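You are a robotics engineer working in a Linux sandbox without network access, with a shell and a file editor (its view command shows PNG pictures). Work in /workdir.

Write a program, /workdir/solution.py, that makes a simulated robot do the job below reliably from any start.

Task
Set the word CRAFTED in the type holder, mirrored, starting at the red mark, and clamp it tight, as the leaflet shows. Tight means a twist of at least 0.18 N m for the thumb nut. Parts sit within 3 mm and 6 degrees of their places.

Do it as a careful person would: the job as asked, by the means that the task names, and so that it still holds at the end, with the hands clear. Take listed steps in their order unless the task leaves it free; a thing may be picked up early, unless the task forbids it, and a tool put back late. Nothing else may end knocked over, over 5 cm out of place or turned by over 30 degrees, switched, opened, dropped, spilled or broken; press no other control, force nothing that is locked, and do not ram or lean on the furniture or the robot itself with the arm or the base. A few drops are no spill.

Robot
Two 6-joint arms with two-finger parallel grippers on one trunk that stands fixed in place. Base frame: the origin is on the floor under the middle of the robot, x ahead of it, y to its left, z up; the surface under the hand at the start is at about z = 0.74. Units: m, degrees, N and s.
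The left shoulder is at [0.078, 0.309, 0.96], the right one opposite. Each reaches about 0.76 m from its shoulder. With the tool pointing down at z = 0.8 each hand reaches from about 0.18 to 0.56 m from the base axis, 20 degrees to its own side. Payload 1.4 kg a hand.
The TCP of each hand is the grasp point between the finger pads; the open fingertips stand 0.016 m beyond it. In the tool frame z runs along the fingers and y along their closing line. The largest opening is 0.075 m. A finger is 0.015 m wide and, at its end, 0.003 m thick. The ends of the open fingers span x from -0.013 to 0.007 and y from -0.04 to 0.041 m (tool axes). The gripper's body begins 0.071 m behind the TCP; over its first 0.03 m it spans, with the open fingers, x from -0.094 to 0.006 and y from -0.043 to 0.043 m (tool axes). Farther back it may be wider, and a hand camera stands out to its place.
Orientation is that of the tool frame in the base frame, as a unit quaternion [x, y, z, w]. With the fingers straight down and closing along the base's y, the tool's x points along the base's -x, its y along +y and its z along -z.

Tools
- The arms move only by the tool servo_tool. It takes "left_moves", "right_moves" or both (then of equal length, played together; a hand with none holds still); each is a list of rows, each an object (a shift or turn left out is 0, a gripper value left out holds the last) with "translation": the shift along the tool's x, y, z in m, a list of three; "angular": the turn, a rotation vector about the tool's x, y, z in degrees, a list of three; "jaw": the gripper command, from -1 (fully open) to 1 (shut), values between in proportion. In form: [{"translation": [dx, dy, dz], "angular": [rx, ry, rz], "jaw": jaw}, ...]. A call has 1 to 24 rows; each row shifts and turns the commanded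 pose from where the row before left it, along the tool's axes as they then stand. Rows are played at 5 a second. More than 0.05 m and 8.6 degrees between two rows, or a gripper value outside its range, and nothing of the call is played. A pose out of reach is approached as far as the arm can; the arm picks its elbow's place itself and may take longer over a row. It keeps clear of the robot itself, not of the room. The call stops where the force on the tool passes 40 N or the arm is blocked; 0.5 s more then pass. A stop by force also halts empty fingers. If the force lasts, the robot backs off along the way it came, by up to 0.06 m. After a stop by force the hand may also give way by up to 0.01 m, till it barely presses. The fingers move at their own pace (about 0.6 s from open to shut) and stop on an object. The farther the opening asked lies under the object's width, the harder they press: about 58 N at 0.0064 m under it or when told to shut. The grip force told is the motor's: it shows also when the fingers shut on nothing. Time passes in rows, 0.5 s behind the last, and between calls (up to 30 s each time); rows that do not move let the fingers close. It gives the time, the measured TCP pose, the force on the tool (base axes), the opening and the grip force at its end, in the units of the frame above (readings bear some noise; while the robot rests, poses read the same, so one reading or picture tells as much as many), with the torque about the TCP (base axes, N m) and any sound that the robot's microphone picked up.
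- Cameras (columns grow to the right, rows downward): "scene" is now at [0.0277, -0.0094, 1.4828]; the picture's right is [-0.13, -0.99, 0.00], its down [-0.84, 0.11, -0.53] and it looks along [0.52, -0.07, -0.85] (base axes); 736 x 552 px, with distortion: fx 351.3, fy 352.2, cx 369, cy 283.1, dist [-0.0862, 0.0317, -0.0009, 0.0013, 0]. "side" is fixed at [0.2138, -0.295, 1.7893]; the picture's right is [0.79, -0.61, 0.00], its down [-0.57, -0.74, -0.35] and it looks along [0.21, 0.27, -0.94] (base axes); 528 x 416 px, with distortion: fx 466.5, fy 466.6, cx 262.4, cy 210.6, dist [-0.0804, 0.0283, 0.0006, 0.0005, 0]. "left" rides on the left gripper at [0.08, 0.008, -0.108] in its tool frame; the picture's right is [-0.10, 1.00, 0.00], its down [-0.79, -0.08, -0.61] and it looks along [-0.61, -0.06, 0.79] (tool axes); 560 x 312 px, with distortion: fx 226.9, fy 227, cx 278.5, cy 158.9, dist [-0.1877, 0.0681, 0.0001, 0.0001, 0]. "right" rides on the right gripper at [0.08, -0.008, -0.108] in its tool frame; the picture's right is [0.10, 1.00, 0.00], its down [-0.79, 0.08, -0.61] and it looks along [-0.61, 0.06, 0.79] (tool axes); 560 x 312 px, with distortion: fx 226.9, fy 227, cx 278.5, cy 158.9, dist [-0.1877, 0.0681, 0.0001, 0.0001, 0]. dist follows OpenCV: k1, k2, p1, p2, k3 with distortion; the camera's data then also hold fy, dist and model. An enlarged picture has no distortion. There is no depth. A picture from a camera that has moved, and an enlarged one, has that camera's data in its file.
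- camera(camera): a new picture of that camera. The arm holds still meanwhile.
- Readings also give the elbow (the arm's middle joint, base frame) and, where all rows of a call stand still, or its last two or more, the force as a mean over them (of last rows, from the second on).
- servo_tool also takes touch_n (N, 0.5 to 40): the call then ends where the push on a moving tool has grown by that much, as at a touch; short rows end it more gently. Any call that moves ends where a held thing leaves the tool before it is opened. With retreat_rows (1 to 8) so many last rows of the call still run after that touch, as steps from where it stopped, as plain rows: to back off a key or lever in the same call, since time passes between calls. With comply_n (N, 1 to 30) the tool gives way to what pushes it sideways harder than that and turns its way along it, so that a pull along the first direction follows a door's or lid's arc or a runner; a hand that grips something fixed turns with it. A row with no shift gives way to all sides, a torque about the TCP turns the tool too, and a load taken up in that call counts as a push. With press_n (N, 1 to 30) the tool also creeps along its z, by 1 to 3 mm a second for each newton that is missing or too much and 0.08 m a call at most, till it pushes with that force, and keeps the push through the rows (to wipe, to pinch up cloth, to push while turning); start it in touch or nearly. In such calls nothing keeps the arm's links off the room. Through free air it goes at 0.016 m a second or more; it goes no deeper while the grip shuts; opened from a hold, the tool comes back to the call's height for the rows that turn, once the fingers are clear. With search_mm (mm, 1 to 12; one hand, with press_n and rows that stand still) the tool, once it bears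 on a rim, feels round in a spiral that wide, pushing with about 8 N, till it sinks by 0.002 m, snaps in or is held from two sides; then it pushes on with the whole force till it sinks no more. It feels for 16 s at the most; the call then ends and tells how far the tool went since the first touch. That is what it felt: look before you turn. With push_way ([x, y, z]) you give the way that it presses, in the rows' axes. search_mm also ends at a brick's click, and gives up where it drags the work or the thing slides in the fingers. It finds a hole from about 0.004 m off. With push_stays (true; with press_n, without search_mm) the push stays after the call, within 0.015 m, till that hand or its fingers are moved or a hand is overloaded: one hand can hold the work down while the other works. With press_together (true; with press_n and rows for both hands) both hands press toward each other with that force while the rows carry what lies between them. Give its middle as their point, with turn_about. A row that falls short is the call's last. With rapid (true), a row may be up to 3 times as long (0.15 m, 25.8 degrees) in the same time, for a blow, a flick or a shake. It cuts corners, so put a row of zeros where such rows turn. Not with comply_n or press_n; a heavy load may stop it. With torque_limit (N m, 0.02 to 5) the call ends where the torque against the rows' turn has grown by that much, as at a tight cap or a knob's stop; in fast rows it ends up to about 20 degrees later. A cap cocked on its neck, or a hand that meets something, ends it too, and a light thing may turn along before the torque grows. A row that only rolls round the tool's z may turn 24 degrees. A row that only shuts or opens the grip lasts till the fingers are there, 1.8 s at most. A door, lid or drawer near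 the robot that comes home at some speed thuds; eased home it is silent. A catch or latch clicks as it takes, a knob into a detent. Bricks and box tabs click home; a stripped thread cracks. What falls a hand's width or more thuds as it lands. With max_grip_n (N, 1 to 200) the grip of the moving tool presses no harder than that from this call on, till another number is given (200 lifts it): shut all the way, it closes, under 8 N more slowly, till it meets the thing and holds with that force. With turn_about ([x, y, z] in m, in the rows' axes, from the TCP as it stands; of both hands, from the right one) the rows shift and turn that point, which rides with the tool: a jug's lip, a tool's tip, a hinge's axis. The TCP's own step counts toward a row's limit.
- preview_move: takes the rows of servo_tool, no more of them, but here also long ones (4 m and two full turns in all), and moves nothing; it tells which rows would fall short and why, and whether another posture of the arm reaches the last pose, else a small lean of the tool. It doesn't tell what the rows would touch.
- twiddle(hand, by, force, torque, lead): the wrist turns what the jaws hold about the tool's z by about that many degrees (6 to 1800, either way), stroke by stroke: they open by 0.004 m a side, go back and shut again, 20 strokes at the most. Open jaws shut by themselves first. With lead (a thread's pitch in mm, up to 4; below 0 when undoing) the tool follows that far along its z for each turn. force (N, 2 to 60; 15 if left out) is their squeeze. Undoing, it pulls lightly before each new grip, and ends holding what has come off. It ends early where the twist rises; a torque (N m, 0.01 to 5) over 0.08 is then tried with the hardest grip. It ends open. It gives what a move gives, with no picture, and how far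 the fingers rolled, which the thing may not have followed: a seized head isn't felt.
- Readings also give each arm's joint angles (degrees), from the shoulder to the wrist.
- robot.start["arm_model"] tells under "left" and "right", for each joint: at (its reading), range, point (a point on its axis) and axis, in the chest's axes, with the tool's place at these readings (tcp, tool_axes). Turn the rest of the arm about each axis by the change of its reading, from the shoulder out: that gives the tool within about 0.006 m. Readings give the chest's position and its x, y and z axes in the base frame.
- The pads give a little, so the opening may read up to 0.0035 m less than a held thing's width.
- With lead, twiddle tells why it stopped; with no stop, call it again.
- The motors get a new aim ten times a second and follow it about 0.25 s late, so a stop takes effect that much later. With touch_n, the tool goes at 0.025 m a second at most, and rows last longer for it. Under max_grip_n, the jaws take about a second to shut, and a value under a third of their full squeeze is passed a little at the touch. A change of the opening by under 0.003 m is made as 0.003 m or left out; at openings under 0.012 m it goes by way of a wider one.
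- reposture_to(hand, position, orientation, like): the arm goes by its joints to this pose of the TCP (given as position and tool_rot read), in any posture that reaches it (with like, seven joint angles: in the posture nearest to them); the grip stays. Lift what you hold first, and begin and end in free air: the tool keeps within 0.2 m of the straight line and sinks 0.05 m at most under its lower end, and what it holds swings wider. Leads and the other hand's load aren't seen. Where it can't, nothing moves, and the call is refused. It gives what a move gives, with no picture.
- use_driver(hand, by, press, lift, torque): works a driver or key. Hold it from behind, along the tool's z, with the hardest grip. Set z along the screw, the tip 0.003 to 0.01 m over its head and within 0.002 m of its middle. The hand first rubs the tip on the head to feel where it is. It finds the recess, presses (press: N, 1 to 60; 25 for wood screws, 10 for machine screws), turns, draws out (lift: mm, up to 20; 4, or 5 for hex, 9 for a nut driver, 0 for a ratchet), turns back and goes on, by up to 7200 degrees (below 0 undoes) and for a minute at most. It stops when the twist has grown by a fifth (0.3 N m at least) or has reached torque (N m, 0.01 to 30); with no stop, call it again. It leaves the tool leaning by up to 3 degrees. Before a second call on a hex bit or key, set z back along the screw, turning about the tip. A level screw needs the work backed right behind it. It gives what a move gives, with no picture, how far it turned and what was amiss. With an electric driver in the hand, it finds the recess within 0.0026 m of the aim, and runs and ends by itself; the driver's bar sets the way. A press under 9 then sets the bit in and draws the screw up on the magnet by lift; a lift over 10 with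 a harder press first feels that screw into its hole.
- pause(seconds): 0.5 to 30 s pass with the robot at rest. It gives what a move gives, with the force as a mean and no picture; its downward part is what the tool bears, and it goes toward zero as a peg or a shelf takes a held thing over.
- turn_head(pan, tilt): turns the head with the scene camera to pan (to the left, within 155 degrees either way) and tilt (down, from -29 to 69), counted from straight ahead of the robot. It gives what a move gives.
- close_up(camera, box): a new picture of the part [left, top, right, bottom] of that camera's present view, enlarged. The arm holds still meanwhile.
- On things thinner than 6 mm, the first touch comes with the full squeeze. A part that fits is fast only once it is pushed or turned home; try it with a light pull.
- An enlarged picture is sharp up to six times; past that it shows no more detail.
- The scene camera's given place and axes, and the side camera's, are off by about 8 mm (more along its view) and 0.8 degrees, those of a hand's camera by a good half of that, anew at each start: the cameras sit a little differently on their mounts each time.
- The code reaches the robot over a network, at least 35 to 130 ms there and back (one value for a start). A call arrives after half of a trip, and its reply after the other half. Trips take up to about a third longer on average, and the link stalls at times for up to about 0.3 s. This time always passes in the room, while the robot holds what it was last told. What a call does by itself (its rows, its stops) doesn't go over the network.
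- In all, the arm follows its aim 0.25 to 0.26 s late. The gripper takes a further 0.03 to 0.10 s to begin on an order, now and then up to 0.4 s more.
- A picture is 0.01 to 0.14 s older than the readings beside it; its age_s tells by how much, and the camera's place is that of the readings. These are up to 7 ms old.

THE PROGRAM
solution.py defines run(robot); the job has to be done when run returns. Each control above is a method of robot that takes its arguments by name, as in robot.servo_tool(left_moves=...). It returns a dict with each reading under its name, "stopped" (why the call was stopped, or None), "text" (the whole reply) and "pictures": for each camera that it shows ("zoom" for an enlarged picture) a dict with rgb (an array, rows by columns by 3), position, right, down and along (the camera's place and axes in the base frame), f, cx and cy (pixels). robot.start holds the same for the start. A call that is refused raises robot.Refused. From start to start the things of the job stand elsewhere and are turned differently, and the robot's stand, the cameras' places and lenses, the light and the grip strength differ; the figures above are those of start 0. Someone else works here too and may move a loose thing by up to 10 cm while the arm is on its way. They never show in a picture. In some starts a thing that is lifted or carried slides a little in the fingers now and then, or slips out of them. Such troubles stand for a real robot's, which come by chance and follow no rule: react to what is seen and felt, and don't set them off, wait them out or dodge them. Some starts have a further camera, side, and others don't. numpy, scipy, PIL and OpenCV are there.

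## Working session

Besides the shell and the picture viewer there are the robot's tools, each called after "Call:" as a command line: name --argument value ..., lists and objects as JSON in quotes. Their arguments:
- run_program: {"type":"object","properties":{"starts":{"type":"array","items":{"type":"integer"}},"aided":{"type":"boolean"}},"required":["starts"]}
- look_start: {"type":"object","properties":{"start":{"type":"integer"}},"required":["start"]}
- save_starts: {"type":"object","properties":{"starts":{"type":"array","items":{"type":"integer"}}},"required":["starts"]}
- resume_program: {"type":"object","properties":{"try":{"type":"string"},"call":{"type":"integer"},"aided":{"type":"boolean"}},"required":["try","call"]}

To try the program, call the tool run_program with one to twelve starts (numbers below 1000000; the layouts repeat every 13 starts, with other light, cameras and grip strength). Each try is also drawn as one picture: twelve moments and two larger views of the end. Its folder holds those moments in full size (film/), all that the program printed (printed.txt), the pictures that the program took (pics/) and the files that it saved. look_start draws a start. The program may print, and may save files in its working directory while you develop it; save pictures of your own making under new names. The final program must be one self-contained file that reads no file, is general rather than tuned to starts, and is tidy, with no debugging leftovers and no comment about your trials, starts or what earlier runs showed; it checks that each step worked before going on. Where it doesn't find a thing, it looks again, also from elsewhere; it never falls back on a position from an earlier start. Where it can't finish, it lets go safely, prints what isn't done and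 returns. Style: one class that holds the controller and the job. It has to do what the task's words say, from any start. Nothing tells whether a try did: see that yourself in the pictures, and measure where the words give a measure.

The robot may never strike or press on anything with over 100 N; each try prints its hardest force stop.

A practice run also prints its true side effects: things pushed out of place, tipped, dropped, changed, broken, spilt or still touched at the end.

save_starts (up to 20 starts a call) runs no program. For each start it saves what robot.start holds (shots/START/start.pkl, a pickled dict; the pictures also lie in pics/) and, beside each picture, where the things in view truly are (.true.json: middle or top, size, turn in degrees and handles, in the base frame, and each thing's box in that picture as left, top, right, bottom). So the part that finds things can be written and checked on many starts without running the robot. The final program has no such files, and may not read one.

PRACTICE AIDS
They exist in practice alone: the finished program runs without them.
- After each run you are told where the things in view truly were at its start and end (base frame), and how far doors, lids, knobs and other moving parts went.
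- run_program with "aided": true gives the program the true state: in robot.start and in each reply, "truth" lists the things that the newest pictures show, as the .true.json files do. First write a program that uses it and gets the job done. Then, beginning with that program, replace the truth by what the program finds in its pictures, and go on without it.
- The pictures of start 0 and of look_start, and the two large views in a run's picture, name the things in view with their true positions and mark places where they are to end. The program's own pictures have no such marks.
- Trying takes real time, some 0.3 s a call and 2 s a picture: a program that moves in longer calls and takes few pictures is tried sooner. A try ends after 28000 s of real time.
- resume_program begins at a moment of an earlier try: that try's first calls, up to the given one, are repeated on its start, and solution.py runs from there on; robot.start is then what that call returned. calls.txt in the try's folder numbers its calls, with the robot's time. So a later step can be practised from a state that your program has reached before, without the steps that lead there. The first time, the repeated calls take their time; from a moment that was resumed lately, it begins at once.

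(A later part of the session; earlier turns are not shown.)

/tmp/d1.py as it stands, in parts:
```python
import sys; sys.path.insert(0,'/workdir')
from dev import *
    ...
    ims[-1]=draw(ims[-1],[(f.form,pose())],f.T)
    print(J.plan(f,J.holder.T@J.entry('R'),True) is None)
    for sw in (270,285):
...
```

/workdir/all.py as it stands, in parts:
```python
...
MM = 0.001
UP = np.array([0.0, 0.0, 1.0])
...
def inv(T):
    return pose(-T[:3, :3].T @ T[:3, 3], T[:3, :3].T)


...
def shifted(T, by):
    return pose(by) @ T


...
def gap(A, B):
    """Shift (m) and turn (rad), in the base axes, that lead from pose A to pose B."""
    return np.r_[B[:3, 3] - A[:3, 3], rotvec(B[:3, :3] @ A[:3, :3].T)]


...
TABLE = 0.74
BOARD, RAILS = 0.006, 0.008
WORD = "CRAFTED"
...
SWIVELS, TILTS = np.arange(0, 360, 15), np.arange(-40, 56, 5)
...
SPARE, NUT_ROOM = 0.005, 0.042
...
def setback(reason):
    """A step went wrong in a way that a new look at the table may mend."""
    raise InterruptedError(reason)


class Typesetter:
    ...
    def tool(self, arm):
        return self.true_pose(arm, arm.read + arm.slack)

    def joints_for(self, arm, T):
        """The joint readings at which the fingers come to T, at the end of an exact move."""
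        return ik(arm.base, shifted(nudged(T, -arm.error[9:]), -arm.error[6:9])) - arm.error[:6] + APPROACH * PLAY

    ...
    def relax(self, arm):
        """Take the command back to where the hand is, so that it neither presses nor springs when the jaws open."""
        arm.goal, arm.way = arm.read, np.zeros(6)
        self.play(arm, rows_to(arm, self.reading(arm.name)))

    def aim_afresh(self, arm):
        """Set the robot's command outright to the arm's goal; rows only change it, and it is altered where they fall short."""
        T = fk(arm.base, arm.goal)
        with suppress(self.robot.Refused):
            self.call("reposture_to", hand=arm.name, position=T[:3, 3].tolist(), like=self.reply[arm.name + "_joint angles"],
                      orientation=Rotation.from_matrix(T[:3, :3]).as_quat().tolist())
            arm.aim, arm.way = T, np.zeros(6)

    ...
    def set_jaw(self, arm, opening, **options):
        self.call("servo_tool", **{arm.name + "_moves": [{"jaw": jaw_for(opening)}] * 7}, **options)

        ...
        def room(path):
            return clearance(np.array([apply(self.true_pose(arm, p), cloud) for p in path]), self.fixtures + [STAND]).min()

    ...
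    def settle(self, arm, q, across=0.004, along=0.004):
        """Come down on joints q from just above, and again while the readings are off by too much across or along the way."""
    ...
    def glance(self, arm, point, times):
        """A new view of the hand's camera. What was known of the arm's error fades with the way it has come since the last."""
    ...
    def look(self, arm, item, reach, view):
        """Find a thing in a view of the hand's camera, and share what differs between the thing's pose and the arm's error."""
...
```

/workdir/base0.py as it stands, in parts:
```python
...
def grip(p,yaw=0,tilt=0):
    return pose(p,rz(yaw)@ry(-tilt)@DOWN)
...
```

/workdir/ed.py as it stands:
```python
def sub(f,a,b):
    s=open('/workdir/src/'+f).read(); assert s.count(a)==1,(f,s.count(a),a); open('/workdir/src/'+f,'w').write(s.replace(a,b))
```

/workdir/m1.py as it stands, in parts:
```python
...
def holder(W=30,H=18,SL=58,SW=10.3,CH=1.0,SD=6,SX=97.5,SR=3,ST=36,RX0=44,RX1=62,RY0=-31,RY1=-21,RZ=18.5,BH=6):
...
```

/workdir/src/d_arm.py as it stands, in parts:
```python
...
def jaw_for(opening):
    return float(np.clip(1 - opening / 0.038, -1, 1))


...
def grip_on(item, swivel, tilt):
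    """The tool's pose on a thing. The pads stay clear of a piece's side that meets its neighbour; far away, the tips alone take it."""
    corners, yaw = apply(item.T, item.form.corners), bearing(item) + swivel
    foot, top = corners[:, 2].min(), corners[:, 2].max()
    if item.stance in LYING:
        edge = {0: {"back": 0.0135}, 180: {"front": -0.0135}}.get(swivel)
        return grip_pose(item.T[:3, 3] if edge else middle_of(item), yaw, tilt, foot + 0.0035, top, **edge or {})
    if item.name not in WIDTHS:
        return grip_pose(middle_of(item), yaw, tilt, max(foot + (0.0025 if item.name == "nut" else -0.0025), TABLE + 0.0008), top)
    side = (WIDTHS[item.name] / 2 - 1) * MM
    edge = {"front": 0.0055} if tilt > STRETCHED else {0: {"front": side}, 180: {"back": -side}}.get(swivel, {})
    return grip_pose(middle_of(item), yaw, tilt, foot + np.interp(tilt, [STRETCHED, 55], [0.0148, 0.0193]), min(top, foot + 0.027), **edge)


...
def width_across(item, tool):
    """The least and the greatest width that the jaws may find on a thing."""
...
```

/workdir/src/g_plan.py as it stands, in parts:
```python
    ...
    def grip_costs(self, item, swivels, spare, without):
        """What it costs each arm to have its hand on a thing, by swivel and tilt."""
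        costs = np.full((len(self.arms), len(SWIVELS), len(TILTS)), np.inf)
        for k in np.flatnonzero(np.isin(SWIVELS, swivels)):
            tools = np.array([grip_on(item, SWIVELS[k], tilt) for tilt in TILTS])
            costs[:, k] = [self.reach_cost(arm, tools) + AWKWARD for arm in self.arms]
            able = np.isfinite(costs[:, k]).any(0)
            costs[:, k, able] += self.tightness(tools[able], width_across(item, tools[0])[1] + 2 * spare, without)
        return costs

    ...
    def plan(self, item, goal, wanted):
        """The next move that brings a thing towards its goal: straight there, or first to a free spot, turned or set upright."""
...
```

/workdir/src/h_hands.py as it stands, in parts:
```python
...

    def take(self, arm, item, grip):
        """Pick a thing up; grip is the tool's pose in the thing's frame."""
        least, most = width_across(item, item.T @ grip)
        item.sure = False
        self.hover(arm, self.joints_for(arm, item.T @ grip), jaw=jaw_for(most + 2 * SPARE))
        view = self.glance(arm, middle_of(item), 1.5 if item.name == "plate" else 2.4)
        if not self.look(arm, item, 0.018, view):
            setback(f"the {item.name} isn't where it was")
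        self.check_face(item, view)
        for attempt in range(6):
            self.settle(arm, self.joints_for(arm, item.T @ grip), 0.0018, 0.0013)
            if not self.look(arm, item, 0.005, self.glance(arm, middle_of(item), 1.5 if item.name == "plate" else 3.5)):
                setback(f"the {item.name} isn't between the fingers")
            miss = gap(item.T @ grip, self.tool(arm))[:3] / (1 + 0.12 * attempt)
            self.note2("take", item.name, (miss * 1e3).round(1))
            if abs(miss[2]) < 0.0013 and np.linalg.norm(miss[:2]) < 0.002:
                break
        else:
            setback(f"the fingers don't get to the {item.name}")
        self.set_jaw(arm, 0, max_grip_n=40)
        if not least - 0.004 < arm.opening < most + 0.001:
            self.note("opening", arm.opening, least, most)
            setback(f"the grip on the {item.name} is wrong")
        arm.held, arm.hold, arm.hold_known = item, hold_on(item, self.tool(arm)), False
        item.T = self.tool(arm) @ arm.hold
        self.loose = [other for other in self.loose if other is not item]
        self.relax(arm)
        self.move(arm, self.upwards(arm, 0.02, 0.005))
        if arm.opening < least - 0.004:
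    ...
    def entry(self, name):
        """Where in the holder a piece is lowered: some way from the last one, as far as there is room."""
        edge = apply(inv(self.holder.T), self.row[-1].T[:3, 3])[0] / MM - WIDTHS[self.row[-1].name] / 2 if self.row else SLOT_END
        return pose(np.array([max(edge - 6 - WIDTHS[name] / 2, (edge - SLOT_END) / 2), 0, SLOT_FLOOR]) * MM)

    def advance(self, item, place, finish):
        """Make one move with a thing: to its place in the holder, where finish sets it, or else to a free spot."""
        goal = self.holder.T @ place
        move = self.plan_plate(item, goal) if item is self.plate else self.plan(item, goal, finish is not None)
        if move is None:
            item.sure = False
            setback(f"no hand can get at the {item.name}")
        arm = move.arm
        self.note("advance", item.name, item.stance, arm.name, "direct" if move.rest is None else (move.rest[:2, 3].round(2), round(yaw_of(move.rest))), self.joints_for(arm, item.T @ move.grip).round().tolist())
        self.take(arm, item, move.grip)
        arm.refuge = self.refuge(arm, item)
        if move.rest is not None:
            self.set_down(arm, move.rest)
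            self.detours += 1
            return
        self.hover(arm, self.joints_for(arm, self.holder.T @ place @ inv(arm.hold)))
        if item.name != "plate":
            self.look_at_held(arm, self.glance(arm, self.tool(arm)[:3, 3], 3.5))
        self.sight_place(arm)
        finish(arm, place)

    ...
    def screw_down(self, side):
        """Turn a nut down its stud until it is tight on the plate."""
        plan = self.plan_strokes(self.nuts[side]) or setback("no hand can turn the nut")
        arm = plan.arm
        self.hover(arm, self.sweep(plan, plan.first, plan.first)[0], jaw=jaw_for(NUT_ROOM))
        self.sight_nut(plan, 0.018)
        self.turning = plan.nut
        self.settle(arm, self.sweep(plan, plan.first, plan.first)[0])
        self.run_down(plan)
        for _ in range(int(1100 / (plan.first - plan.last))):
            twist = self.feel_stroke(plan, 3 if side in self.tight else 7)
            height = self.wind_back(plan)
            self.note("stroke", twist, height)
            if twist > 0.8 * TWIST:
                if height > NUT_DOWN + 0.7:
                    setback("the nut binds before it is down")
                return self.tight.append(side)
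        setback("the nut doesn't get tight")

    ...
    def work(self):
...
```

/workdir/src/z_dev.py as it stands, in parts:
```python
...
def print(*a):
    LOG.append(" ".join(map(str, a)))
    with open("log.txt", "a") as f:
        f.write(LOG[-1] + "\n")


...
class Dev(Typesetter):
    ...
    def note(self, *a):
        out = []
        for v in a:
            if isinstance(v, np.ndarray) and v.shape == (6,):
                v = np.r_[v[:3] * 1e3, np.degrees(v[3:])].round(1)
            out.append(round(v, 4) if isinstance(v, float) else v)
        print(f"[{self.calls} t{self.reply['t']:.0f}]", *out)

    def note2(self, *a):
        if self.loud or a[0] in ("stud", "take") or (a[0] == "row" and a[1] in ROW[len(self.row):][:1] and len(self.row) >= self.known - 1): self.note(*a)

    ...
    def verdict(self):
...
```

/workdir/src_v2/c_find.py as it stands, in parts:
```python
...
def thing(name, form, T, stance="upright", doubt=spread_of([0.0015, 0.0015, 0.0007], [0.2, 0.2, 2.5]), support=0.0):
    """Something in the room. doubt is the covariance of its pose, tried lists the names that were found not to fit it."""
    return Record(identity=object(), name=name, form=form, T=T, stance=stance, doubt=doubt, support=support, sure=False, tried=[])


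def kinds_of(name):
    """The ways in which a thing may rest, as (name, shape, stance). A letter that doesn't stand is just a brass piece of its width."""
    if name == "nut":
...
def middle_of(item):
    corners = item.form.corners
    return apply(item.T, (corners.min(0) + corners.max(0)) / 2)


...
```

```bash
cd /workdir; cp -r src src_v3; cat > /tmp/e.py <<'E'
import sys; sys.path.insert(0,'/workdir')
from ed import sub
sub('c_find.py','''    """Something in the room. doubt is the covariance of its pose, tried lists the names that were found not to fit it."""
    return Record(identity=object(), name=name, form=form, T=T, stance=stance, doubt=doubt, support=support, sure=False, tried=[])''',
'''    """Something in the room.

    doubt is the covariance of its pose, tried lists the names that were found not to fit it, and the fingertips stay above floor.
    """
    return Record(identity=object(), name=name, form=form, T=T, stance=stance, doubt=doubt, support=support, sure=False, tried=[],
                  floor=TABLE + 0.0008)''')
sub('d_arm.py','yaw, tilt, foot + 0.0035, top, **edge or {})','yaw, tilt, max(foot + 0.0035, item.floor), top, **edge or {})')
sub('d_arm.py','''-0.0025), TABLE + 0.0008), top)''','''-0.0025), item.floor), top)''')
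sub('g_plan.py','''width_across(item, tools[0])[1] + 2 * spare, without)
''','''width_across(item, tools[0])[1] + 2 * spare, without, grace)
''')
sub('g_plan.py','''        costs = np.full((len(self.arms), len(SWIVELS), len(TILTS)), np.inf)
''','''        costs, grace = np.full((len(self.arms), len(SWIVELS), len(TILTS)), np.inf), np.clip(self.stalls - 3, 0, 3) * MM
''')
sub('g_plan.py','''        """What it costs each arm to have its hand on a thing, by swivel and tilt."""''',
'''        """What it costs each arm to have its hand on a thing, by swivel and tilt. When the work stalls, tighter places are tried."""''')
sub('h_hands.py','''        if move is None:
            item.sure = False
''','''        if move is None and item is not self.plate:
            item.floor = TABLE + BOARD + 0.0015
            move = self.plan(item, goal, finish is not None)
        if move is None:
            item.sure = False
''')
sub('h_hands.py','''    def take(self, arm, item, grip):
        """Pick a thing up; grip is the tool's pose in the thing's frame."""
''','''    def close_in(self, arm, item, grip):
        """Bring the open fingers round a thing, looking and correcting until they are at the grip."""
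        for attempt in range(6):
            self.settle(arm, self.joints_for(arm, item.T @ grip), 0.0018, 0.0013)
            if not self.look(arm, item, 0.005, self.glance(arm, middle_of(item), 1.5 if item.name == "plate" else 3.5)):
                setback(f"the {item.name} isn't between the fingers")
            miss = gap(item.T @ grip, self.tool(arm))[:3] / (1 + 0.12 * attempt)
            self.note2("take", item.name, (miss * 1e3).round(1))
            if abs(miss[2]) < 0.0013 and np.linalg.norm(miss[:2]) < 0.002:
                return
        setback(f"the fingers don't get to the {item.name}")

    def take(self, arm, item, grip):
        """Pick a thing up; grip is the tool's pose in the thing's frame. Fingers that catch a piece's wide foot try again higher."""
''')
sub('h_hands.py','''        for attempt in range(6):
            self.settle(arm, self.joints_for(arm, item.T @ grip), 0.0018, 0.0013)
            if not self.look(arm, item, 0.005, self.glance(arm, middle_of(item), 1.5 if item.name == "plate" else 3.5)):
                setback(f"the {item.name} isn't between the fingers")
            miss = gap(item.T @ grip, self.tool(arm))[:3] / (1 + 0.12 * attempt)
            self.note2("take", item.name, (miss * 1e3).round(1))
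            if abs(miss[2]) < 0.0013 and np.linalg.norm(miss[:2]) < 0.002:
                break
        else:
            setback(f"the fingers don't get to the {item.name}")
        self.set_jaw(arm, 0, max_grip_n=40)
''','''        for rise in (0.0, 0.0025):
            self.close_in(arm, item, inv(item.T) @ shifted(item.T @ grip, rise * UP))
            self.set_jaw(arm, 0, max_grip_n=40)
            if arm.opening < most + 0.001:
                break
            self.note("opening", arm.opening, least, most)
            self.relax(arm)
            self.set_jaw(arm, most + 2 * SPARE)
''')
sub('h_hands.py','int(1100 / ','int(1800 / ')
E
python3 /tmp/e.py
cat > exp_drop.py <<'E'


class Dropper(Dev):
    def plan_drops(self):
        self.rng = np.random.default_rng(int(abs(self.reply["left_position"][1]) * 1e4))
        self.drops = list(self.rng.choice(list(WORD), 2, replace=False)) + ["spacer", "plate", "nut"]
        self.armed = None

    def take(self, arm, item, grip):
        super().take(arm, item, grip)
        if item.name in self.drops:
            self.drops.remove(item.name)
            self.armed = int(self.rng.integers(1, 5))

    def play(self, arm, rows, **options):
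        if self.armed is None or not arm.held:
            return super().play(arm, rows, **options)
        k, self.armed = self.armed, None
        rows = rows[:k + 3]
        rows[k]["jaw"] = jaw_for(arm.opening + 0.008)
        super().play(arm, rows, **options)
        self.set_jaw(arm, 0)
        arm.goal, arm.way = arm.read, np.zeros(6)
        self.aim_afresh(arm)
        self.note("DROP", arm.held.name, k, arm.opening)
        return "dropped it"


def run(robot):
    J = Dropper(robot)
    J.plan_drops()
    J.work()
    J.verdict()
E
./mk.sh exp_drop.py; cat > /tmp/d2.py <<'E'
exec(open('/tmp/d1.py').read().replace("print(J.plan(f,J.holder.T@J.entry('R'),True) is None)","f.floor=TABLE+BOARD+0.0015; m=J.plan(f,J.holder.T@J.entry('R'),True); print(m and J.joints_for(m.arm,f.T@m.grip))"))
E
python3 /tmp/d2.py | cut -c1-200
```

```text
111 114 brass side [0.6427 0.3014 0.7479] 72.44112314747372 0.7400940487953221 [-0.9999 -0.0035  0.0157] 0.8367283804636465 survey [0.6399 0.3002 0.7532]
[-0.7893 67.2875 50.3738 37.6487 -5.8171 16.1731]
270 [(20, 2.2, 1.3), (25, 0.0, 1.3), (30, 0.0, 1.3), (35, 0.0, 1.3), (40, 0.0, 1.3), (45, 0.0, 1.3), (50, 0.0, 1.3), (55, 0.0, inf)]
285 [(20, 1.6, 1.3), (25, 0.0, 1.3), (30, 0.0, 1.3), (35, 0.0, 1.3), (40, 0.0, inf), (45, 0.0, inf), (50, 0.0, inf), (55, 0.0, inf)]
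118 121 brass side [0.6381 0.304  0.7492] 73.44453247915557 0.7412518003995263 [-0.9997  0.0157  0.0202] 0.7209000018435507 survey [0.6423 0.3039 0.7471]
[-0.5509 65.6201 53.6949 35.9083 -5.5115 15.4657]
270 [(20, 1.0, 1.3), (25, 0.0, 1.3), (30, 0.0, 1.3), (35, 0.0, 1.3), (40, 0.0, 1.3), (45, 0.0, 1.3), (50, 0.0, 1.3), (55, 0.0, inf)]
285 [(20, 0.8, 1.3), (25, 0.0, 1.3), (30, 0.0, 1.3), (35, 0.0, 1.3), (40, 0.0, inf), (45, 0.0, inf), (50, 0.0, inf), (55, 0.0, inf)]
125 128 brass side [0.6422 0.3001 0.7461] 72.37207106998777 0.7383543502511941 [-0.9999  0.004   0.0133] 0.8061554842946717 survey [0.6388 0.3065 0.7494]
[-0.9122 67.195  50.5354 37.5768 -5.8019 16.1201]
270 [(20, 2.2, 1.3), (25, 0.0, 1.3), (30, 0.0, 1.3), (35, 0.0, 1.3), (40, 0.0, 1.3), (45, 0.0, 1.3), (50, 0.0, 1.3), (55, 0.0, inf)]
285 [(20, 1.6, 1.3), (25, 0.0, 1.3), (30, 0.0, 1.3), (35, 0.0, 1.3), (40, 0.0, inf), (45, 0.0, inf), (50, 0.0, inf), (55, 0.0, inf)]
```

Call:
run_program --starts '[21,22,24,25,26,27,28,29]' --aided true

```text
start 21: the program ran to its end; ended at 6049 s after 3746 calls; force stops 0; side effects: none; picture: runs/027_start21/film.png
truly, at the start (base frame, m): type holder middle [0.536, 0.023, 0.758], turned -94.0 degrees; brass letter c middle [0.521, 0.315, 0.761], turned -39.0 degrees; brass letter r middle [0.654, 0.285, 0.748], turned -173.0 degrees; brass letter a middle [0.422, 0.146, 0.755], turned 36.0 degrees; brass letter f middle [0.6, 0.166, 0.761], turned -113.0 degrees; brass letter t middle [0.54, 0.203, 0.761], turned 89.0 degrees; brass letter e middle [0.403, 0.274, 0.755], turned -11.0 degrees; brass letter d middle [0.603, 0.241, 0.761], turned -1.0 degrees; blank spacer middle [0.45, -0.101, 0.752], turned -166.0 degrees; clamp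 plate middle [0.574, -0.257, 0.756], turned -85.0 degrees; thumb nut middle [0.504, -0.258, 0.751], turned 95.0 degrees; thumb nut middle [0.365, -0.126, 0.745], turned -15.0 degrees; yellow duster middle [0.541, 0.534, 0.75], its own corners [[0.682, 0.457, 0.741], [0.617, 0.642, 0.741], [0.438, 0.636, 0.743], [0.431, 0.459, 0.741]], 58% lying open; brass letter p middle [0.487, 0.265, 0.761], turned 89.0 degrees; brass letter g middle [0.54, 0.265, 0.761], turned -94.0 degrees; letter board middle [0.54, 0.265, 0.743], turned -90.0 degrees
truly, at the end (base frame, m): type holder middle [0.542, 0.022, 0.758], turned -90.0 degrees; brass letter c middle [0.542, -0.029, 0.765], turned -90.0 degrees; brass letter r middle [0.542, -0.014, 0.765], turned -90.0 degrees; brass letter a middle [0.542, 0.002, 0.765], turned -90.0 degrees; brass letter f middle [0.542, 0.017, 0.765], turned -90.0 degrees; brass letter t middle [0.542, 0.03, 0.765], turned -90.0 degrees; brass letter e middle [0.542, 0.043, 0.765], turned -90.0 degrees; brass letter d middle [0.542, 0.057, 0.765], turned -90.0 degrees; blank spacer middle [0.543, 0.072, 0.762], turned 90.0 degrees; clamp plate middle [0.542, 0.021, 0.764], turned -91.0 degrees; thumb nut middle [0.543, 0.119, 0.777], turned 61.0 degrees; thumb nut middle [0.542, -0.076, 0.771], turned -4.0 degrees; brass letter p middle [0.487, 0.265, 0.761], turned 89.0 degrees; yellow duster middle [0.541, 0.534, 0.75], its own corners [[0.682, 0.457, 0.741], [0.617, 0.642, 0.741], [0.438, 0.636, 0.743], [0.431, 0.459, 0.741]], 58% lying open; brass letter g middle [0.54, 0.265, 0.761], turned -94.0 degrees; letter board middle [0.54, 0.265, 0.743], turned -90.0 degrees
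cpu 1157; setbacks 18: the left arm dropped it x3; the F slipped out x1; the left arm doesn't reach that far x1; the right arm dropped it x2; the nut isn't between the fingers x1; the nut doesn't get tight x8; the grip on the nut is wrong x2 ['Not done: tighten a nut, tighten a nut, tighten a nut']

start 22: the program ran to its end; ended at 2852 s after 1128 calls; force stops 0; side effects: none; picture: runs/027_start22/film.png
truly, at the start (base frame, m): type holder middle [0.54, 0.021, 0.758], turned -95.0 degrees; brass letter c middle [0.56, 0.361, 0.761], turned -160.0 degrees; brass letter r middle [0.587, 0.305, 0.761], turned -1.0 degrees; brass letter a middle [0.433, 0.191, 0.749], turned 103.0 degrees; brass letter f middle [0.657, 0.091, 0.755], turned -5.0 degrees; brass letter t middle [0.558, 0.184, 0.761], turned -137.0 degrees; brass letter e middle [0.383, 0.306, 0.755], turned -84.0 degrees; brass letter d middle [0.597, 0.269, 0.761], turned -85.0 degrees; blank spacer middle [0.428, -0.262, 0.752], turned 44.0 degrees; clamp plate middle [0.576, -0.25, 0.756], turned -89.0 degrees; thumb nut middle [0.506, -0.246, 0.751], turned 91.0 degrees; thumb nut middle [0.337, -0.111, 0.745], turned -145.0 degrees; brass letter p middle [0.491, 0.269, 0.761], turned 89.0 degrees; brass letter g middle [0.544, 0.269, 0.761], turned -94.0 degrees; letter board middle [0.544, 0.269, 0.743], turned -90.0 degrees; clamp plate board middle [0.541, -0.251, 0.747], turned -89.0 degrees
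truly, at the end (base frame, m): type holder middle [0.54, 0.021, 0.758], turned -95.0 degrees; brass letter c middle [0.536, -0.03, 0.765], turned -95.0 degrees; brass letter r middle [0.538, -0.015, 0.765], turned -95.0 degrees; brass letter a middle [0.539, 0.001, 0.765], turned -95.0 degrees; brass letter f middle [0.54, 0.016, 0.765], turned -95.0 degrees; brass letter t middle [0.541, 0.029, 0.765], turned -95.0 degrees; brass letter e middle [0.542, 0.042, 0.765], turned -95.0 degrees; brass letter d middle [0.544, 0.056, 0.765], turned -95.0 degrees; blank spacer middle [0.545, 0.071, 0.762], turned -94.0 degrees; clamp plate middle [0.572, -0.202, 0.756], turned -88.0 degrees; thumb nut middle [0.506, -0.246, 0.751], turned 91.0 degrees; thumb nut middle [0.337, -0.111, 0.745], turned -145.0 degrees; brass letter p middle [0.491, 0.269, 0.761], turned 89.0 degrees; yellow duster middle [0.541, 0.534, 0.75], its own corners [[0.682, 0.457, 0.741], [0.617, 0.642, 0.741], [0.438, 0.636, 0.743], [0.431, 0.459, 0.741]], 58% lying open; brass letter g middle [0.547, 0.265, 0.761], turned -94.0 degrees; letter board middle [0.544, 0.269, 0.743], turned -90.0 degrees
cpu 267; setbacks 16: the left arm stopped in row 8 (left hand): the held thing left the tool; the commanded pose is now the measured one x1; the right arm dropped it x3; the A is not to be seen x1; the left arm dropped it x1; the left arm stopped in row 5 (left hand): the held thing left the tool; the commanded pose is now the measured one x1; the fingers don't get to the plate x5; the right arm doesn't reach that far ['Not done: put the plate on, put a nut on, put a nut on, tighten a nut, tighten a nut, tighten a nut']

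start 24: the program ran to its end; ended at 2355 s after 1253 calls; force stops 0; side effects: none; picture: runs/027_start24/film.png
truly, at the start (base frame, m): type holder middle [0.48, -0.08, 0.758], turned -83.0 degrees; brass letter c middle [0.553, 0.306, 0.747], turned 80.0 degrees; brass letter r middle [0.557, 0.229, 0.761], turned 34.0 degrees; brass letter a middle [0.483, 0.109, 0.761], turned -159.0 degrees; brass letter f middle [0.562, -0.041, 0.755], turned 2.0 degrees; brass letter t middle [0.519, 0.112, 0.761], turned 87.0 degrees; brass letter e middle [0.469, 0.238, 0.761], turned -96.0 degrees; brass letter d middle [0.67, 0.194, 0.755], turned -157.0 degrees; blank spacer middle [0.56, 0.048, 0.752], turned 92.0 degrees; clamp plate middle [0.575, -0.335, 0.756], turned -90.0 degrees; thumb nut middle [0.505, -0.33, 0.751], turned 90.0 degrees; thumb nut middle [0.4, -0.211, 0.745], turned 131.0 degrees; yellow duster middle [0.541, 0.434, 0.75], its own corners [[0.682, 0.357, 0.741], [0.616, 0.542, 0.741], [0.437, 0.536, 0.743], [0.431, 0.36, 0.741]], 58% lying open; clamp plate board middle [0.54, -0.335, 0.747], turned -90.0 degrees; brass letter p middle [0.468, 0.176, 0.761], turned 87.0 degrees; brass letter g middle [0.521, 0.174, 0.761], turned -96.0 degrees
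truly, at the end (base frame, m): type holder middle [0.48, -0.08, 0.758], turned -83.0 degrees; brass letter c middle [0.487, -0.13, 0.765], turned -83.0 degrees; brass letter r middle [0.485, -0.116, 0.765], turned -83.0 degrees; brass letter a middle [0.484, -0.1, 0.765], turned -83.0 degrees; brass letter f middle [0.482, -0.085, 0.765], turned -83.0 degrees; brass letter t middle [0.48, -0.072, 0.765], turned -83.0 degrees; brass letter e middle [0.479, -0.059, 0.765], turned -83.0 degrees; brass letter d middle [0.477, -0.044, 0.765], turned -83.0 degrees; blank spacer middle [0.475, -0.03, 0.762], turned 98.0 degrees; clamp plate middle [0.481, -0.079, 0.764], turned 96.0 degrees; thumb nut middle [0.47, 0.016, 0.771], turned -1.0 degrees; thumb nut middle [0.493, -0.176, 0.771], turned 41.0 degrees; yellow duster middle [0.541, 0.434, 0.75], its own corners [[0.682, 0.357, 0.741], [0.616, 0.542, 0.741], [0.437, 0.536, 0.743], [0.431, 0.36, 0.741]], 58% lying open; clamp plate board middle [0.54, -0.335, 0.747], turned -90.0 degrees; brass letter p middle [0.468, 0.176, 0.761], turned 87.0 degrees
cpu 130; setbacks 8: the right arm dropped it x3; the left arm dropped it x2; the left arm stopped in row 4 (left hand): the held thing left the tool; the commanded pose is now the measured one x1; the R isn't where it was x1; the right arm stopped in row 24 (right hand): the held thing left the tool; the commanded pose is now the measured one x1 []

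start 25: the program ran to its end; ended at 2446 s after 1309 calls; force stops 0; side effects: none; picture: runs/027_start25/film.png
truly, at the start (base frame, m): type holder middle [0.505, -0.083, 0.758], turned -91.0 degrees; brass letter c middle [0.538, 0.257, 0.761], turned 75.0 degrees; brass letter r middle [0.699, 0.245, 0.755], turned -3.0 degrees; brass letter a middle [0.498, 0.07, 0.761], turned 109.0 degrees; brass letter f middle [0.64, -0.01, 0.755], turned -89.0 degrees; brass letter t middle [0.533, 0.105, 0.761], turned 92.0 degrees; brass letter e middle [0.474, 0.26, 0.761], turned 80.0 degrees; brass letter d middle [0.691, 0.203, 0.755], turned 6.0 degrees; blank spacer middle [0.416, -0.138, 0.752], turned 15.0 degrees; clamp plate middle [0.571, -0.348, 0.756], turned -85.0 degrees; thumb nut middle [0.501, -0.349, 0.751], turned 95.0 degrees; thumb nut middle [0.458, -0.382, 0.749], turned 155.0 degrees; yellow duster middle [0.541, 0.434, 0.75], its own corners [[0.682, 0.357, 0.741], [0.617, 0.542, 0.741], [0.438, 0.536, 0.743], [0.431, 0.359, 0.741]], 58% lying open; clamp plate board middle [0.536, -0.351, 0.747], turned -85.0 degrees; brass letter p middle [0.477, 0.164, 0.761], turned 92.0 degrees
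truly, at the end (base frame, m): type holder middle [0.505, -0.084, 0.758], turned -91.0 degrees; brass letter c middle [0.505, -0.134, 0.765], turned -91.0 degrees; brass letter r middle [0.505, -0.119, 0.765], turned -91.0 degrees; brass letter a middle [0.506, -0.103, 0.765], turned -91.0 degrees; brass letter f middle [0.506, -0.089, 0.765], turned -91.0 degrees; brass letter t middle [0.506, -0.076, 0.765], turned -91.0 degrees; brass letter e middle [0.506, -0.062, 0.765], turned -91.0 degrees; brass letter d middle [0.506, -0.048, 0.765], turned -91.0 degrees; blank spacer middle [0.507, -0.034, 0.763], turned -91.0 degrees; clamp plate middle [0.506, -0.083, 0.764], turned 89.0 degrees; thumb nut middle [0.504, -0.181, 0.771], turned -10.0 degrees; thumb nut middle [0.507, 0.013, 0.771], turned -2.0 degrees; yellow duster middle [0.541, 0.434, 0.75], its own corners [[0.682, 0.357, 0.741], [0.617, 0.542, 0.741], [0.438, 0.536, 0.743], [0.431, 0.359, 0.741]], 58% lying open; clamp plate board middle [0.536, -0.35, 0.747], turned -85.0 degrees; brass letter p middle [0.477, 0.164, 0.761], turned 92.0 degrees
cpu 201; setbacks 6: the left arm dropped it x2; the right arm stopped in row 5 (right hand): the held thing left the tool; the commanded pose is now the measured one x1; the right arm dropped it x3 []

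start 26: the program ran to its end; ended at 6300 s after 4008 calls; force stops 0; side effects: none; picture: runs/027_start26/film.png
truly, at the start (base frame, m): type holder middle [0.501, -0.076, 0.758], turned -95.0 degrees; brass letter c middle [0.577, 0.231, 0.761], turned -21.0 degrees; brass letter r middle [0.648, 0.182, 0.755], turned -161.0 degrees; brass letter a middle [0.408, 0.007, 0.755], turned 15.0 degrees; brass letter f middle [0.655, 0.124, 0.755], turned 46.0 degrees; brass letter t middle [0.56, 0.11, 0.761], turned 84.0 degrees; brass letter e middle [0.415, 0.222, 0.755], turned -82.0 degrees; brass letter d middle [0.593, 0.165, 0.761], turned -85.0 degrees; blank spacer middle [0.657, -0.394, 0.752], turned -180.0 degrees; clamp plate middle [0.575, -0.335, 0.756], turned -90.0 degrees; thumb nut middle [0.505, -0.33, 0.751], turned 90.0 degrees; thumb nut middle [0.384, -0.284, 0.745], turned -113.0 degrees; clamp plate board middle [0.54, -0.335, 0.747], turned -90.0 degrees; yellow duster middle [0.541, 0.434, 0.75], its own corners [[0.682, 0.357, 0.741], [0.617, 0.542, 0.741], [0.438, 0.536, 0.743], [0.431, 0.359, 0.741]], 58% lying open; brass letter p middle [0.487, 0.165, 0.761], turned 88.0 degrees; brass letter g middle [0.54, 0.165, 0.761], turned -95.0 degrees
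truly, at the end (base frame, m): type holder middle [0.502, -0.077, 0.758], turned -95.0 degrees; brass letter c middle [0.498, -0.127, 0.765], turned -95.0 degrees; brass letter r middle [0.499, -0.112, 0.765], turned -95.0 degrees; brass letter a middle [0.501, -0.096, 0.765], turned -95.0 degrees; brass letter f middle [0.502, -0.082, 0.765], turned -95.0 degrees; brass letter t middle [0.503, -0.069, 0.765], turned -95.0 degrees; brass letter e middle [0.504, -0.055, 0.765], turned -95.0 degrees; brass letter d middle [0.505, -0.041, 0.765], turned -95.0 degrees; blank spacer middle [0.507, -0.026, 0.763], turned 86.0 degrees; clamp plate middle [0.503, -0.076, 0.764], turned 85.0 degrees; thumb nut middle [0.511, 0.02, 0.777], turned 28.0 degrees; thumb nut middle [0.494, -0.174, 0.771], turned 9.0 degrees; yellow duster middle [0.541, 0.434, 0.75], its own corners [[0.682, 0.357, 0.741], [0.617, 0.542, 0.741], [0.438, 0.536, 0.743], [0.431, 0.359, 0.741]], 58% lying open; clamp plate board middle [0.54, -0.335, 0.747], turned -90.0 degrees; brass letter p middle [0.487, 0.165, 0.761], turned 88.0 degrees
cpu 1267; setbacks 17: the left arm dropped it x2; no hand can get at the brass x1; the brass isn't between the fingers x1; the right arm dropped it x3; the nut doesn't get tight x10 ['Not done: tighten a nut, tighten a nut, tighten a nut']

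start 27: the program ran to its end; ended at 2348 s after 1175 calls; force stops 0; side effects: none; picture: runs/027_start27/film.png
truly, at the start (base frame, m): type holder middle [0.515, -0.08, 0.758], turned -90.0 degrees; brass letter c middle [0.551, 0.249, 0.761], turned -28.0 degrees; brass letter r middle [0.746, 0.23, 0.755], turned 95.0 degrees; brass letter a middle [0.39, 0.151, 0.755], turned 16.0 degrees; brass letter f middle [0.588, 0.027, 0.755], turned -92.0 degrees; brass letter t middle [0.506, 0.11, 0.761], turned 32.0 degrees; brass letter e middle [0.472, 0.274, 0.761], turned -179.0 degrees; brass letter d middle [0.676, 0.186, 0.755], turned -99.0 degrees; blank spacer middle [0.393, -0.243, 0.752], turned 161.0 degrees; clamp plate middle [0.574, -0.335, 0.756], turned -90.0 degrees; thumb nut middle [0.504, -0.33, 0.751], turned 90.0 degrees; thumb nut middle [0.286, -0.336, 0.745], turned -81.0 degrees; clamp plate board middle [0.539, -0.335, 0.747], turned -90.0 degrees; yellow duster middle [0.541, 0.434, 0.75], its own corners [[0.682, 0.357, 0.741], [0.617, 0.542, 0.741], [0.438, 0.536, 0.743], [0.431, 0.359, 0.741]], 58% lying open; brass letter p middle [0.483, 0.186, 0.761], turned 92.0 degrees; brass letter g middle [0.535, 0.189, 0.761], turned -91.0 degrees
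truly, at the end (base frame, m): type holder middle [0.515, -0.08, 0.758], turned -90.0 degrees; brass letter c middle [0.516, -0.131, 0.765], turned -90.0 degrees; brass letter r middle [0.516, -0.116, 0.765], turned -90.0 degrees; brass letter a middle [0.516, -0.1, 0.765], turned -90.0 degrees; brass letter f middle [0.516, -0.085, 0.765], turned -90.0 degrees; brass letter t middle [0.516, -0.072, 0.765], turned -90.0 degrees; brass letter e middle [0.516, -0.059, 0.765], turned -90.0 degrees; brass letter d middle [0.516, -0.044, 0.765], turned -90.0 degrees; blank spacer middle [0.516, -0.03, 0.763], turned 93.0 degrees; clamp plate middle [0.516, -0.081, 0.764], turned 90.0 degrees; thumb nut middle [0.516, -0.177, 0.771], turned -9.0 degrees; thumb nut middle [0.516, 0.017, 0.771], turned 37.0 degrees; yellow duster middle [0.541, 0.434, 0.75], its own corners [[0.682, 0.357, 0.741], [0.617, 0.542, 0.741], [0.438, 0.536, 0.743], [0.431, 0.359, 0.741]], 58% lying open; clamp plate board middle [0.539, -0.335, 0.747], turned -90.0 degrees; brass letter p middle [0.482, 0.186, 0.761], turned 92.0 degrees; brass letter g middle [0.535, 0.189, 0.761], turned -91.0 degrees
cpu 207; setbacks 5: the left arm dropped it x2; the right arm dropped it x3 []

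start 28: the program ran to its end; ended at 2347 s after 1225 calls; force stops 0; side effects: none; picture: runs/027_start28/film.png
truly, at the start (base frame, m): type holder middle [0.503, 0.021, 0.758], turned -91.0 degrees; brass letter c middle [0.52, 0.339, 0.761], turned -93.0 degrees; brass letter r middle [0.691, 0.289, 0.755], turned -115.0 degrees; brass letter a middle [0.404, 0.225, 0.748], turned -109.0 degrees; brass letter f middle [0.563, 0.14, 0.755], turned 61.0 degrees; brass letter t middle [0.498, 0.18, 0.761], turned -8.0 degrees; brass letter e middle [0.485, 0.327, 0.761], turned 22.0 degrees; brass letter d middle [0.573, 0.21, 0.761], turned 171.0 degrees; blank spacer middle [0.566, -0.086, 0.752], turned -63.0 degrees; clamp plate middle [0.575, -0.235, 0.756], turned -90.0 degrees; thumb nut middle [0.505, -0.23, 0.751], turned 90.0 degrees; thumb nut middle [0.43, -0.024, 0.745], turned 42.0 degrees; brass letter p middle [0.459, 0.285, 0.761], turned 81.0 degrees; brass letter g middle [0.512, 0.278, 0.761], turned -102.0 degrees; letter board middle [0.512, 0.278, 0.743], turned -97.0 degrees; clamp plate board middle [0.54, -0.235, 0.747], turned -90.0 degrees
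truly, at the end (base frame, m): type holder middle [0.503, 0.021, 0.758], turned -91.0 degrees; brass letter c middle [0.503, -0.03, 0.765], turned -91.0 degrees; brass letter r middle [0.503, -0.015, 0.765], turned -91.0 degrees; brass letter a middle [0.503, 0.001, 0.765], turned -91.0 degrees; brass letter f middle [0.504, 0.016, 0.765], turned -91.0 degrees; brass letter t middle [0.504, 0.029, 0.765], turned -91.0 degrees; brass letter e middle [0.504, 0.042, 0.765], turned -91.0 degrees; brass letter d middle [0.504, 0.056, 0.765], turned -91.0 degrees; blank spacer middle [0.504, 0.071, 0.762], turned -90.0 degrees; clamp plate middle [0.504, 0.021, 0.764], turned -91.0 degrees; thumb nut middle [0.505, 0.118, 0.771], turned 31.0 degrees; thumb nut middle [0.503, -0.076, 0.771], turned -69.0 degrees; brass letter p middle [0.459, 0.284, 0.761], turned 81.0 degrees; yellow duster middle [0.541, 0.534, 0.75], its own corners [[0.682, 0.457, 0.741], [0.617, 0.642, 0.741], [0.438, 0.636, 0.743], [0.431, 0.459, 0.741]], 58% lying open; brass letter g middle [0.512, 0.278, 0.761], turned -102.0 degrees; letter board middle [0.512, 0.278, 0.743], turned -97.0 degrees
cpu 161; setbacks 6: the left arm stopped in row 15 (left hand): the held thing left the tool; the commanded pose is now the measured one x1; the left arm dropped it x2; the right arm dropped it x3 []

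start 29: the program ran to its end; ended at 2383 s after 1184 calls; force stops 0; side effects: none; picture: runs/027_start29/film.png
truly, at the start (base frame, m): type holder middle [0.524, -0.179, 0.758], turned -91.0 degrees; brass letter c middle [0.523, 0.205, 0.749], turned 2.0 degrees; brass letter r middle [0.738, 0.117, 0.755], turned 106.0 degrees; brass letter a middle [0.413, -0.091, 0.755], turned 79.0 degrees; brass letter f middle [0.562, 0.016, 0.761], turned -119.0 degrees; brass letter t middle [0.534, -0.028, 0.761], turned -14.0 degrees; brass letter e middle [0.485, 0.095, 0.761], turned -120.0 degrees; brass letter d middle [0.587, 0.056, 0.761], turned 4.0 degrees; blank spacer middle [0.399, -0.138, 0.752], turned 95.0 degrees; clamp plate middle [0.575, -0.436, 0.756], turned -89.0 degrees; thumb nut middle [0.505, -0.432, 0.751], turned 91.0 degrees; thumb nut middle [0.416, -0.527, 0.745], turned 121.0 degrees; yellow duster middle [0.541, 0.334, 0.75], its own corners [[0.682, 0.257, 0.741], [0.617, 0.442, 0.741], [0.438, 0.436, 0.743], [0.431, 0.259, 0.741]], 58% lying open; clamp plate board middle [0.54, -0.437, 0.747], turned -89.0 degrees; brass letter p middle [0.487, 0.065, 0.761], turned 89.0 degrees; brass letter g middle [0.54, 0.065, 0.761], turned -94.0 degrees
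truly, at the end (base frame, m): type holder middle [0.523, -0.179, 0.758], turned -92.0 degrees; brass letter c middle [0.523, -0.23, 0.765], turned -92.0 degrees; brass letter r middle [0.524, -0.215, 0.765], turned -92.0 degrees; brass letter a middle [0.524, -0.199, 0.765], turned -92.0 degrees; brass letter f middle [0.524, -0.184, 0.765], turned -92.0 degrees; brass letter t middle [0.525, -0.171, 0.765], turned -92.0 degrees; brass letter e middle [0.525, -0.158, 0.765], turned -92.0 degrees; brass letter d middle [0.526, -0.143, 0.765], turned -92.0 degrees; blank spacer middle [0.526, -0.128, 0.762], turned 89.0 degrees; clamp plate middle [0.524, -0.179, 0.764], turned 88.0 degrees; thumb nut middle [0.522, -0.276, 0.771], turned -6.0 degrees; thumb nut middle [0.527, -0.082, 0.771], turned 27.0 degrees; clamp plate board middle [0.54, -0.437, 0.747], turned -89.0 degrees; yellow duster middle [0.541, 0.334, 0.75], its own corners [[0.682, 0.257, 0.741], [0.617, 0.442, 0.741], [0.438, 0.436, 0.743], [0.431, 0.259, 0.741]], 58% lying open
cpu 291; setbacks 7: the right arm stopped in row 18 (right hand): the held thing left the tool; the commanded pose is now the measured one x1; the right arm stopped in row 4 (right hand): the held thing left the tool; the commanded pose is now the measured one x1; the right arm dropped it x5 []
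```

```bash
cd /workdir; for s in 21 26; do echo == $s; grep -v "EXTRA close_up" runs/027_start$s/log.txt | sed -n '/advance plate/,$p' | grep -v " twists\| look \| row " | cut -c1-150 | head -75; done
```

```text
== 21
[538 t1076] advance plate upright right direct [-2.0, 74.0, 38.0, 73.0, 35.0, -101.0]
[545 t1095] MOVED clamp plate [-4.  0.  0.]
[545 t1095] take plate [1.7 0.3 0.8]
[551 t1106] DROP plate 1 0.0
Looking again, as the right arm dropped it.
[560 t1118] survey 6 []
[560 t1118] advance plate upright right direct [-2.0, 70.0, 45.0, 70.0, 35.0, -102.0]
[567 t1137] take plate [-0.4 -0.1  1. ]
[578 t1164] line_up plate [-0.1 -0.5 19.6 -0.1  0.5  0.1]
[582 t1176] line_up plate [ 1.  -0.2 15.9 -0.8  0.1  0. ]
[585 t1184] line_up plate [ 0.1  1.2 16.6  0.2  0.  -0.1]
[592 t1206] line_up plate [-0.3  1.7 16.8 -0.1  0.3 -0.3]
[594 t1211] line_up plate [ 0.2 -0.9 14.7 -0.6  0.1  0.3]
[596 t1216] line_up plate [-0.4 -0.6 12.9 -0.1  0.1  0.1]
[598 t1218] lowered 0.0014 [-1.4  0.5  1.3 -0.  -0.1 -0.1]
[605 t1229] stud 1 0.23 34.2
[605 t1229] stud -1 0.25 34.3
[606 t1229] survey 5 []
[606 t1229] advance nut upright right direct [27.0, 32.0, 119.0, 17.0, 14.0, -47.0]
[611 t1241] take nut [ 1.   1.9 -0.9]
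[613 t1245] take nut [-0.5 -0.2 -0.9]
[619 t1255] DROP nut 2 0.0
Looking again, as the right arm dropped it.
[626 t1265] stud 1 0.23 34.1
[626 t1265] stud -1 0.23 27.9
[627 t1265] survey 5 []
[627 t1265] advance nut upright right direct [28.0, 40.0, 105.0, 24.0, 13.0, -46.0]
Looking again, as the nut isn't between the fingers.
[636 t1283] stud 1 0.25 34.2
[636 t1283] stud -1 0.23 34.7
[637 t1283] survey 5 []
[637 t1283] advance nut upright right direct [37.0, 51.0, 84.0, 32.0, 11.0, -36.0]
[642 t1296] take nut [0.1 0.9 0.3]
[652 t1316] line_up nut [-0.4  0.1  8.1 -0.1  0.2  0.1]
[654 t1318] nut lowered [ 0.1 -0.4 -6.1] -0.0064
[661 t1329] stud 1 0.7 24.8
[661 t1329] stud -1 0.23 34.3
[661 t1329] survey 4 []
[661 t1329] advance nut upright right direct [-6.0, 49.0, 91.0, 33.0, 44.0, -79.0]
[667 t1345] take nut [ 1.4  1.6 -0.7]
[669 t1349] take nut [-1.2 -0.  -0.8]
[680 t1373] line_up nut [-0.  -0.9  8.1  0.1  0.1 -0.1]
[686 t1395] line_up nut [-0.2 -0.6  6.8 -0.1 -0.1  0.2]
[688 t1400] nut lowered [-0.5  0.5  4. ] 0.0042
[694 t1419] line_up nut [-1.   0.9  9.1  0.4  0.1 -0.1]
[696 t1427] line_up nut [ 0.3 -0.2  7.7 -0.1 -0.   0.1]
[698 t1432] nut lowered [ 0.3 -0.1 -0. ] -0.0001
[705 t1443] stud 1 0.67 24.8
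[705 t1443] stud -1 0.75 31.4
[705 t1443] survey 3 []
[712 t1471] heights [26.5]
[741 t1515] stroke 0.05 26.2036
[768 t1562] stroke 0.05 26.0873
[795 t1612] stroke 0.05 26.19
[822 t1652] stroke 0.06 26.131
[851 t1718] stroke 0.05 26.2287
[881 t1781] stroke 0.09 26.3218
[906 t1818] stroke 0.07 26.2292
[933 t1850] stroke 0.05 26.1183
[962 t1912] stroke 0.03 26.3061
[989 t1953] stroke 0.07 26.2444
[1016 t2000] stroke 0.06 26.3743
[1043 t2044] stroke 0.06 26.2354
Looking again, as the nut doesn't get tight.
[1048 t2062] stud 1 0.68 26.1
[1048 t2062] stud -1 0.76 31.5
[1048 t2062] survey 3 []
[1056 t2082] heights [26.1]
[1080 t2117] stroke 0.06 26.2846
[1104 t2144] stroke 0.06 26.3836
[1128 t2171] stroke 0.06 26.4058
[1154 t2202] stroke 0.04 26.5824
[1178 t2229] stroke 0.02 26.3857
[1202 t2256] stroke 0.02 26.3542
[1226 t2283] stroke 0.04 26.4129
== 26
[722 t1495] advance plate upright right direct [-4.0, 66.0, 49.0, 63.0, -15.0, 86.0]
[731 t1522] take plate [ 0.5 -0.4 -3. ]
[733 t1526] take plate [ 0.4  1.  -0.1]
[739 t1537] DROP plate 3 0.0
Looking again, as the right arm dropped it.
[748 t1546] survey 6 []
[748 t1546] advance plate upright right direct [-4.0, 67.0, 49.0, 62.0, -15.0, 85.0]
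[757 t1573] take plate [-1.6 -0.8 -1.1]
[766 t1595] line_up plate [-0.9  0.7 19.7  0.3 -0.3 -0.2]
[769 t1608] line_up plate [ 0.9 -0.1 12.5 -0.1 -0.3  0.1]
[771 t1618] line_up plate [ 0.2  0.3 14.8 -0.2 -0.4  0.2]
[773 t1621] lowered 0.0107 [-0.9  2.1 11.3 -0.6 -0.  -0.4]
[781 t1650] line_up plate [ 0.4  0.7 14.7  0.1 -0.1 -0. ]
[783 t1653] lowered 0.0039 [-0.6 -0.1  4.2 -0.7  0.1 -0.3]
[790 t1664] stud 1 0.23 28.5
[790 t1664] stud -1 0.23 27.7
[790 t1664] survey 5 []
[790 t1664] advance nut upright right direct [3.0, 26.0, 128.0, 10.0, 5.0, -19.0]
[795 t1676] take nut [ 1.4  0.3 -1.3]
[797 t1680] take nut [ 1.1 -0.4  0.4]
[803 t1691] DROP nut 3 0.0
Looking again, as the right arm dropped it.
[810 t1699] stud 1 0.23 28.9
[810 t1699] stud -1 0.2 29.1
[812 t1699] survey 5 []
[812 t1699] advance nut upright right direct [2.0, 30.0, 121.0, 13.0, 6.0, -25.0]
[817 t1712] take nut [ 1.8 -0.1 -1.2]
[831 t1749] line_up nut [-0.3  1.2  8.6  0.2  0.1  0.2]
[835 t1763] line_up nut [ 0.1  0.5  8.6  0.2 -0.2  0.1]
[837 t1767] nut lowered [ 0.7 -0.7  3.9] 0.004
[840 t1775] line_up nut [-0.2  0.2  7.   0.   0.  -0.1]
[842 t1779] nut lowered [ 0.3 -0.2 -5.9] -0.0059
[849 t1792] stud 1 0.66 24.4
[849 t1792] stud -1 0.2 29.9
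[849 t1792] survey 4 []
[849 t1792] advance nut upright right direct [-6.0, 49.0, 83.0, 47.0, 19.0, -94.0]
[855 t1808] take nut [ 0.8 -0.3 -0.3]
[869 t1845] line_up nut [-0.7 -0.4  7.7  0.3  0.2 -0. ]
[871 t1847] nut lowered [ 0.   0.2 -0. ] 0.0001
[878 t1862] stud 1 0.66 24.4
[878 t1862] stud -1 0.72 31.1
[879 t1862] survey 3 []
[888 t1901] heights [26.9]
[918 t1942] stroke 0.04 26.8443
[948 t1983] stroke 0.06 27.0409
[978 t2024] stroke 0.05 26.777
[1008 t2064] stroke 0.04 26.5495
[1038 t2104] stroke 0.03 26.6191
[1068 t2144] stroke 0.04 26.5349
[1098 t2184] stroke 0.04 26.7507
[1128 t2224] stroke 0.07 26.6804
[1158 t2265] stroke 0.05 26.7976
[1188 t2305] stroke 0.05 26.617
Looking again, as the nut doesn't get tight.
[1193 t2322] stud 1 0.65 25.1
[1193 t2322] stud -1 0.7 31.0
[1194 t2322] survey 3 []
[1201 t2348] heights [26.4]
[1231 t2388] stroke 0.04 26.5123
[1261 t2428] stroke 0.03 26.7553
[1291 t2468] stroke 0.03 26.656
[1321 t2509] stroke 0.04 26.6909
[1351 t2549] stroke 0.04 26.716
[1381 t2589] stroke 0.05 26.764
[1411 t2628] stroke 0.04 26.6292
[1441 t2668] stroke 0.05 26.7777
[1471 t2708] stroke 0.03 26.7881
[1501 t2746] stroke 0.04 26.7238
Looking again, as the nut doesn't get tight.
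[1506 t2762] stud 1 0.65 25.2
[1506 t2762] stud -1 0.73 31.2
[1507 t2762] survey 3 []
[1514 t2787] heights [26.4]
[1544 t2826] stroke 0.02 26.4284
[1574 t2866] stroke 0.04 26.774
```

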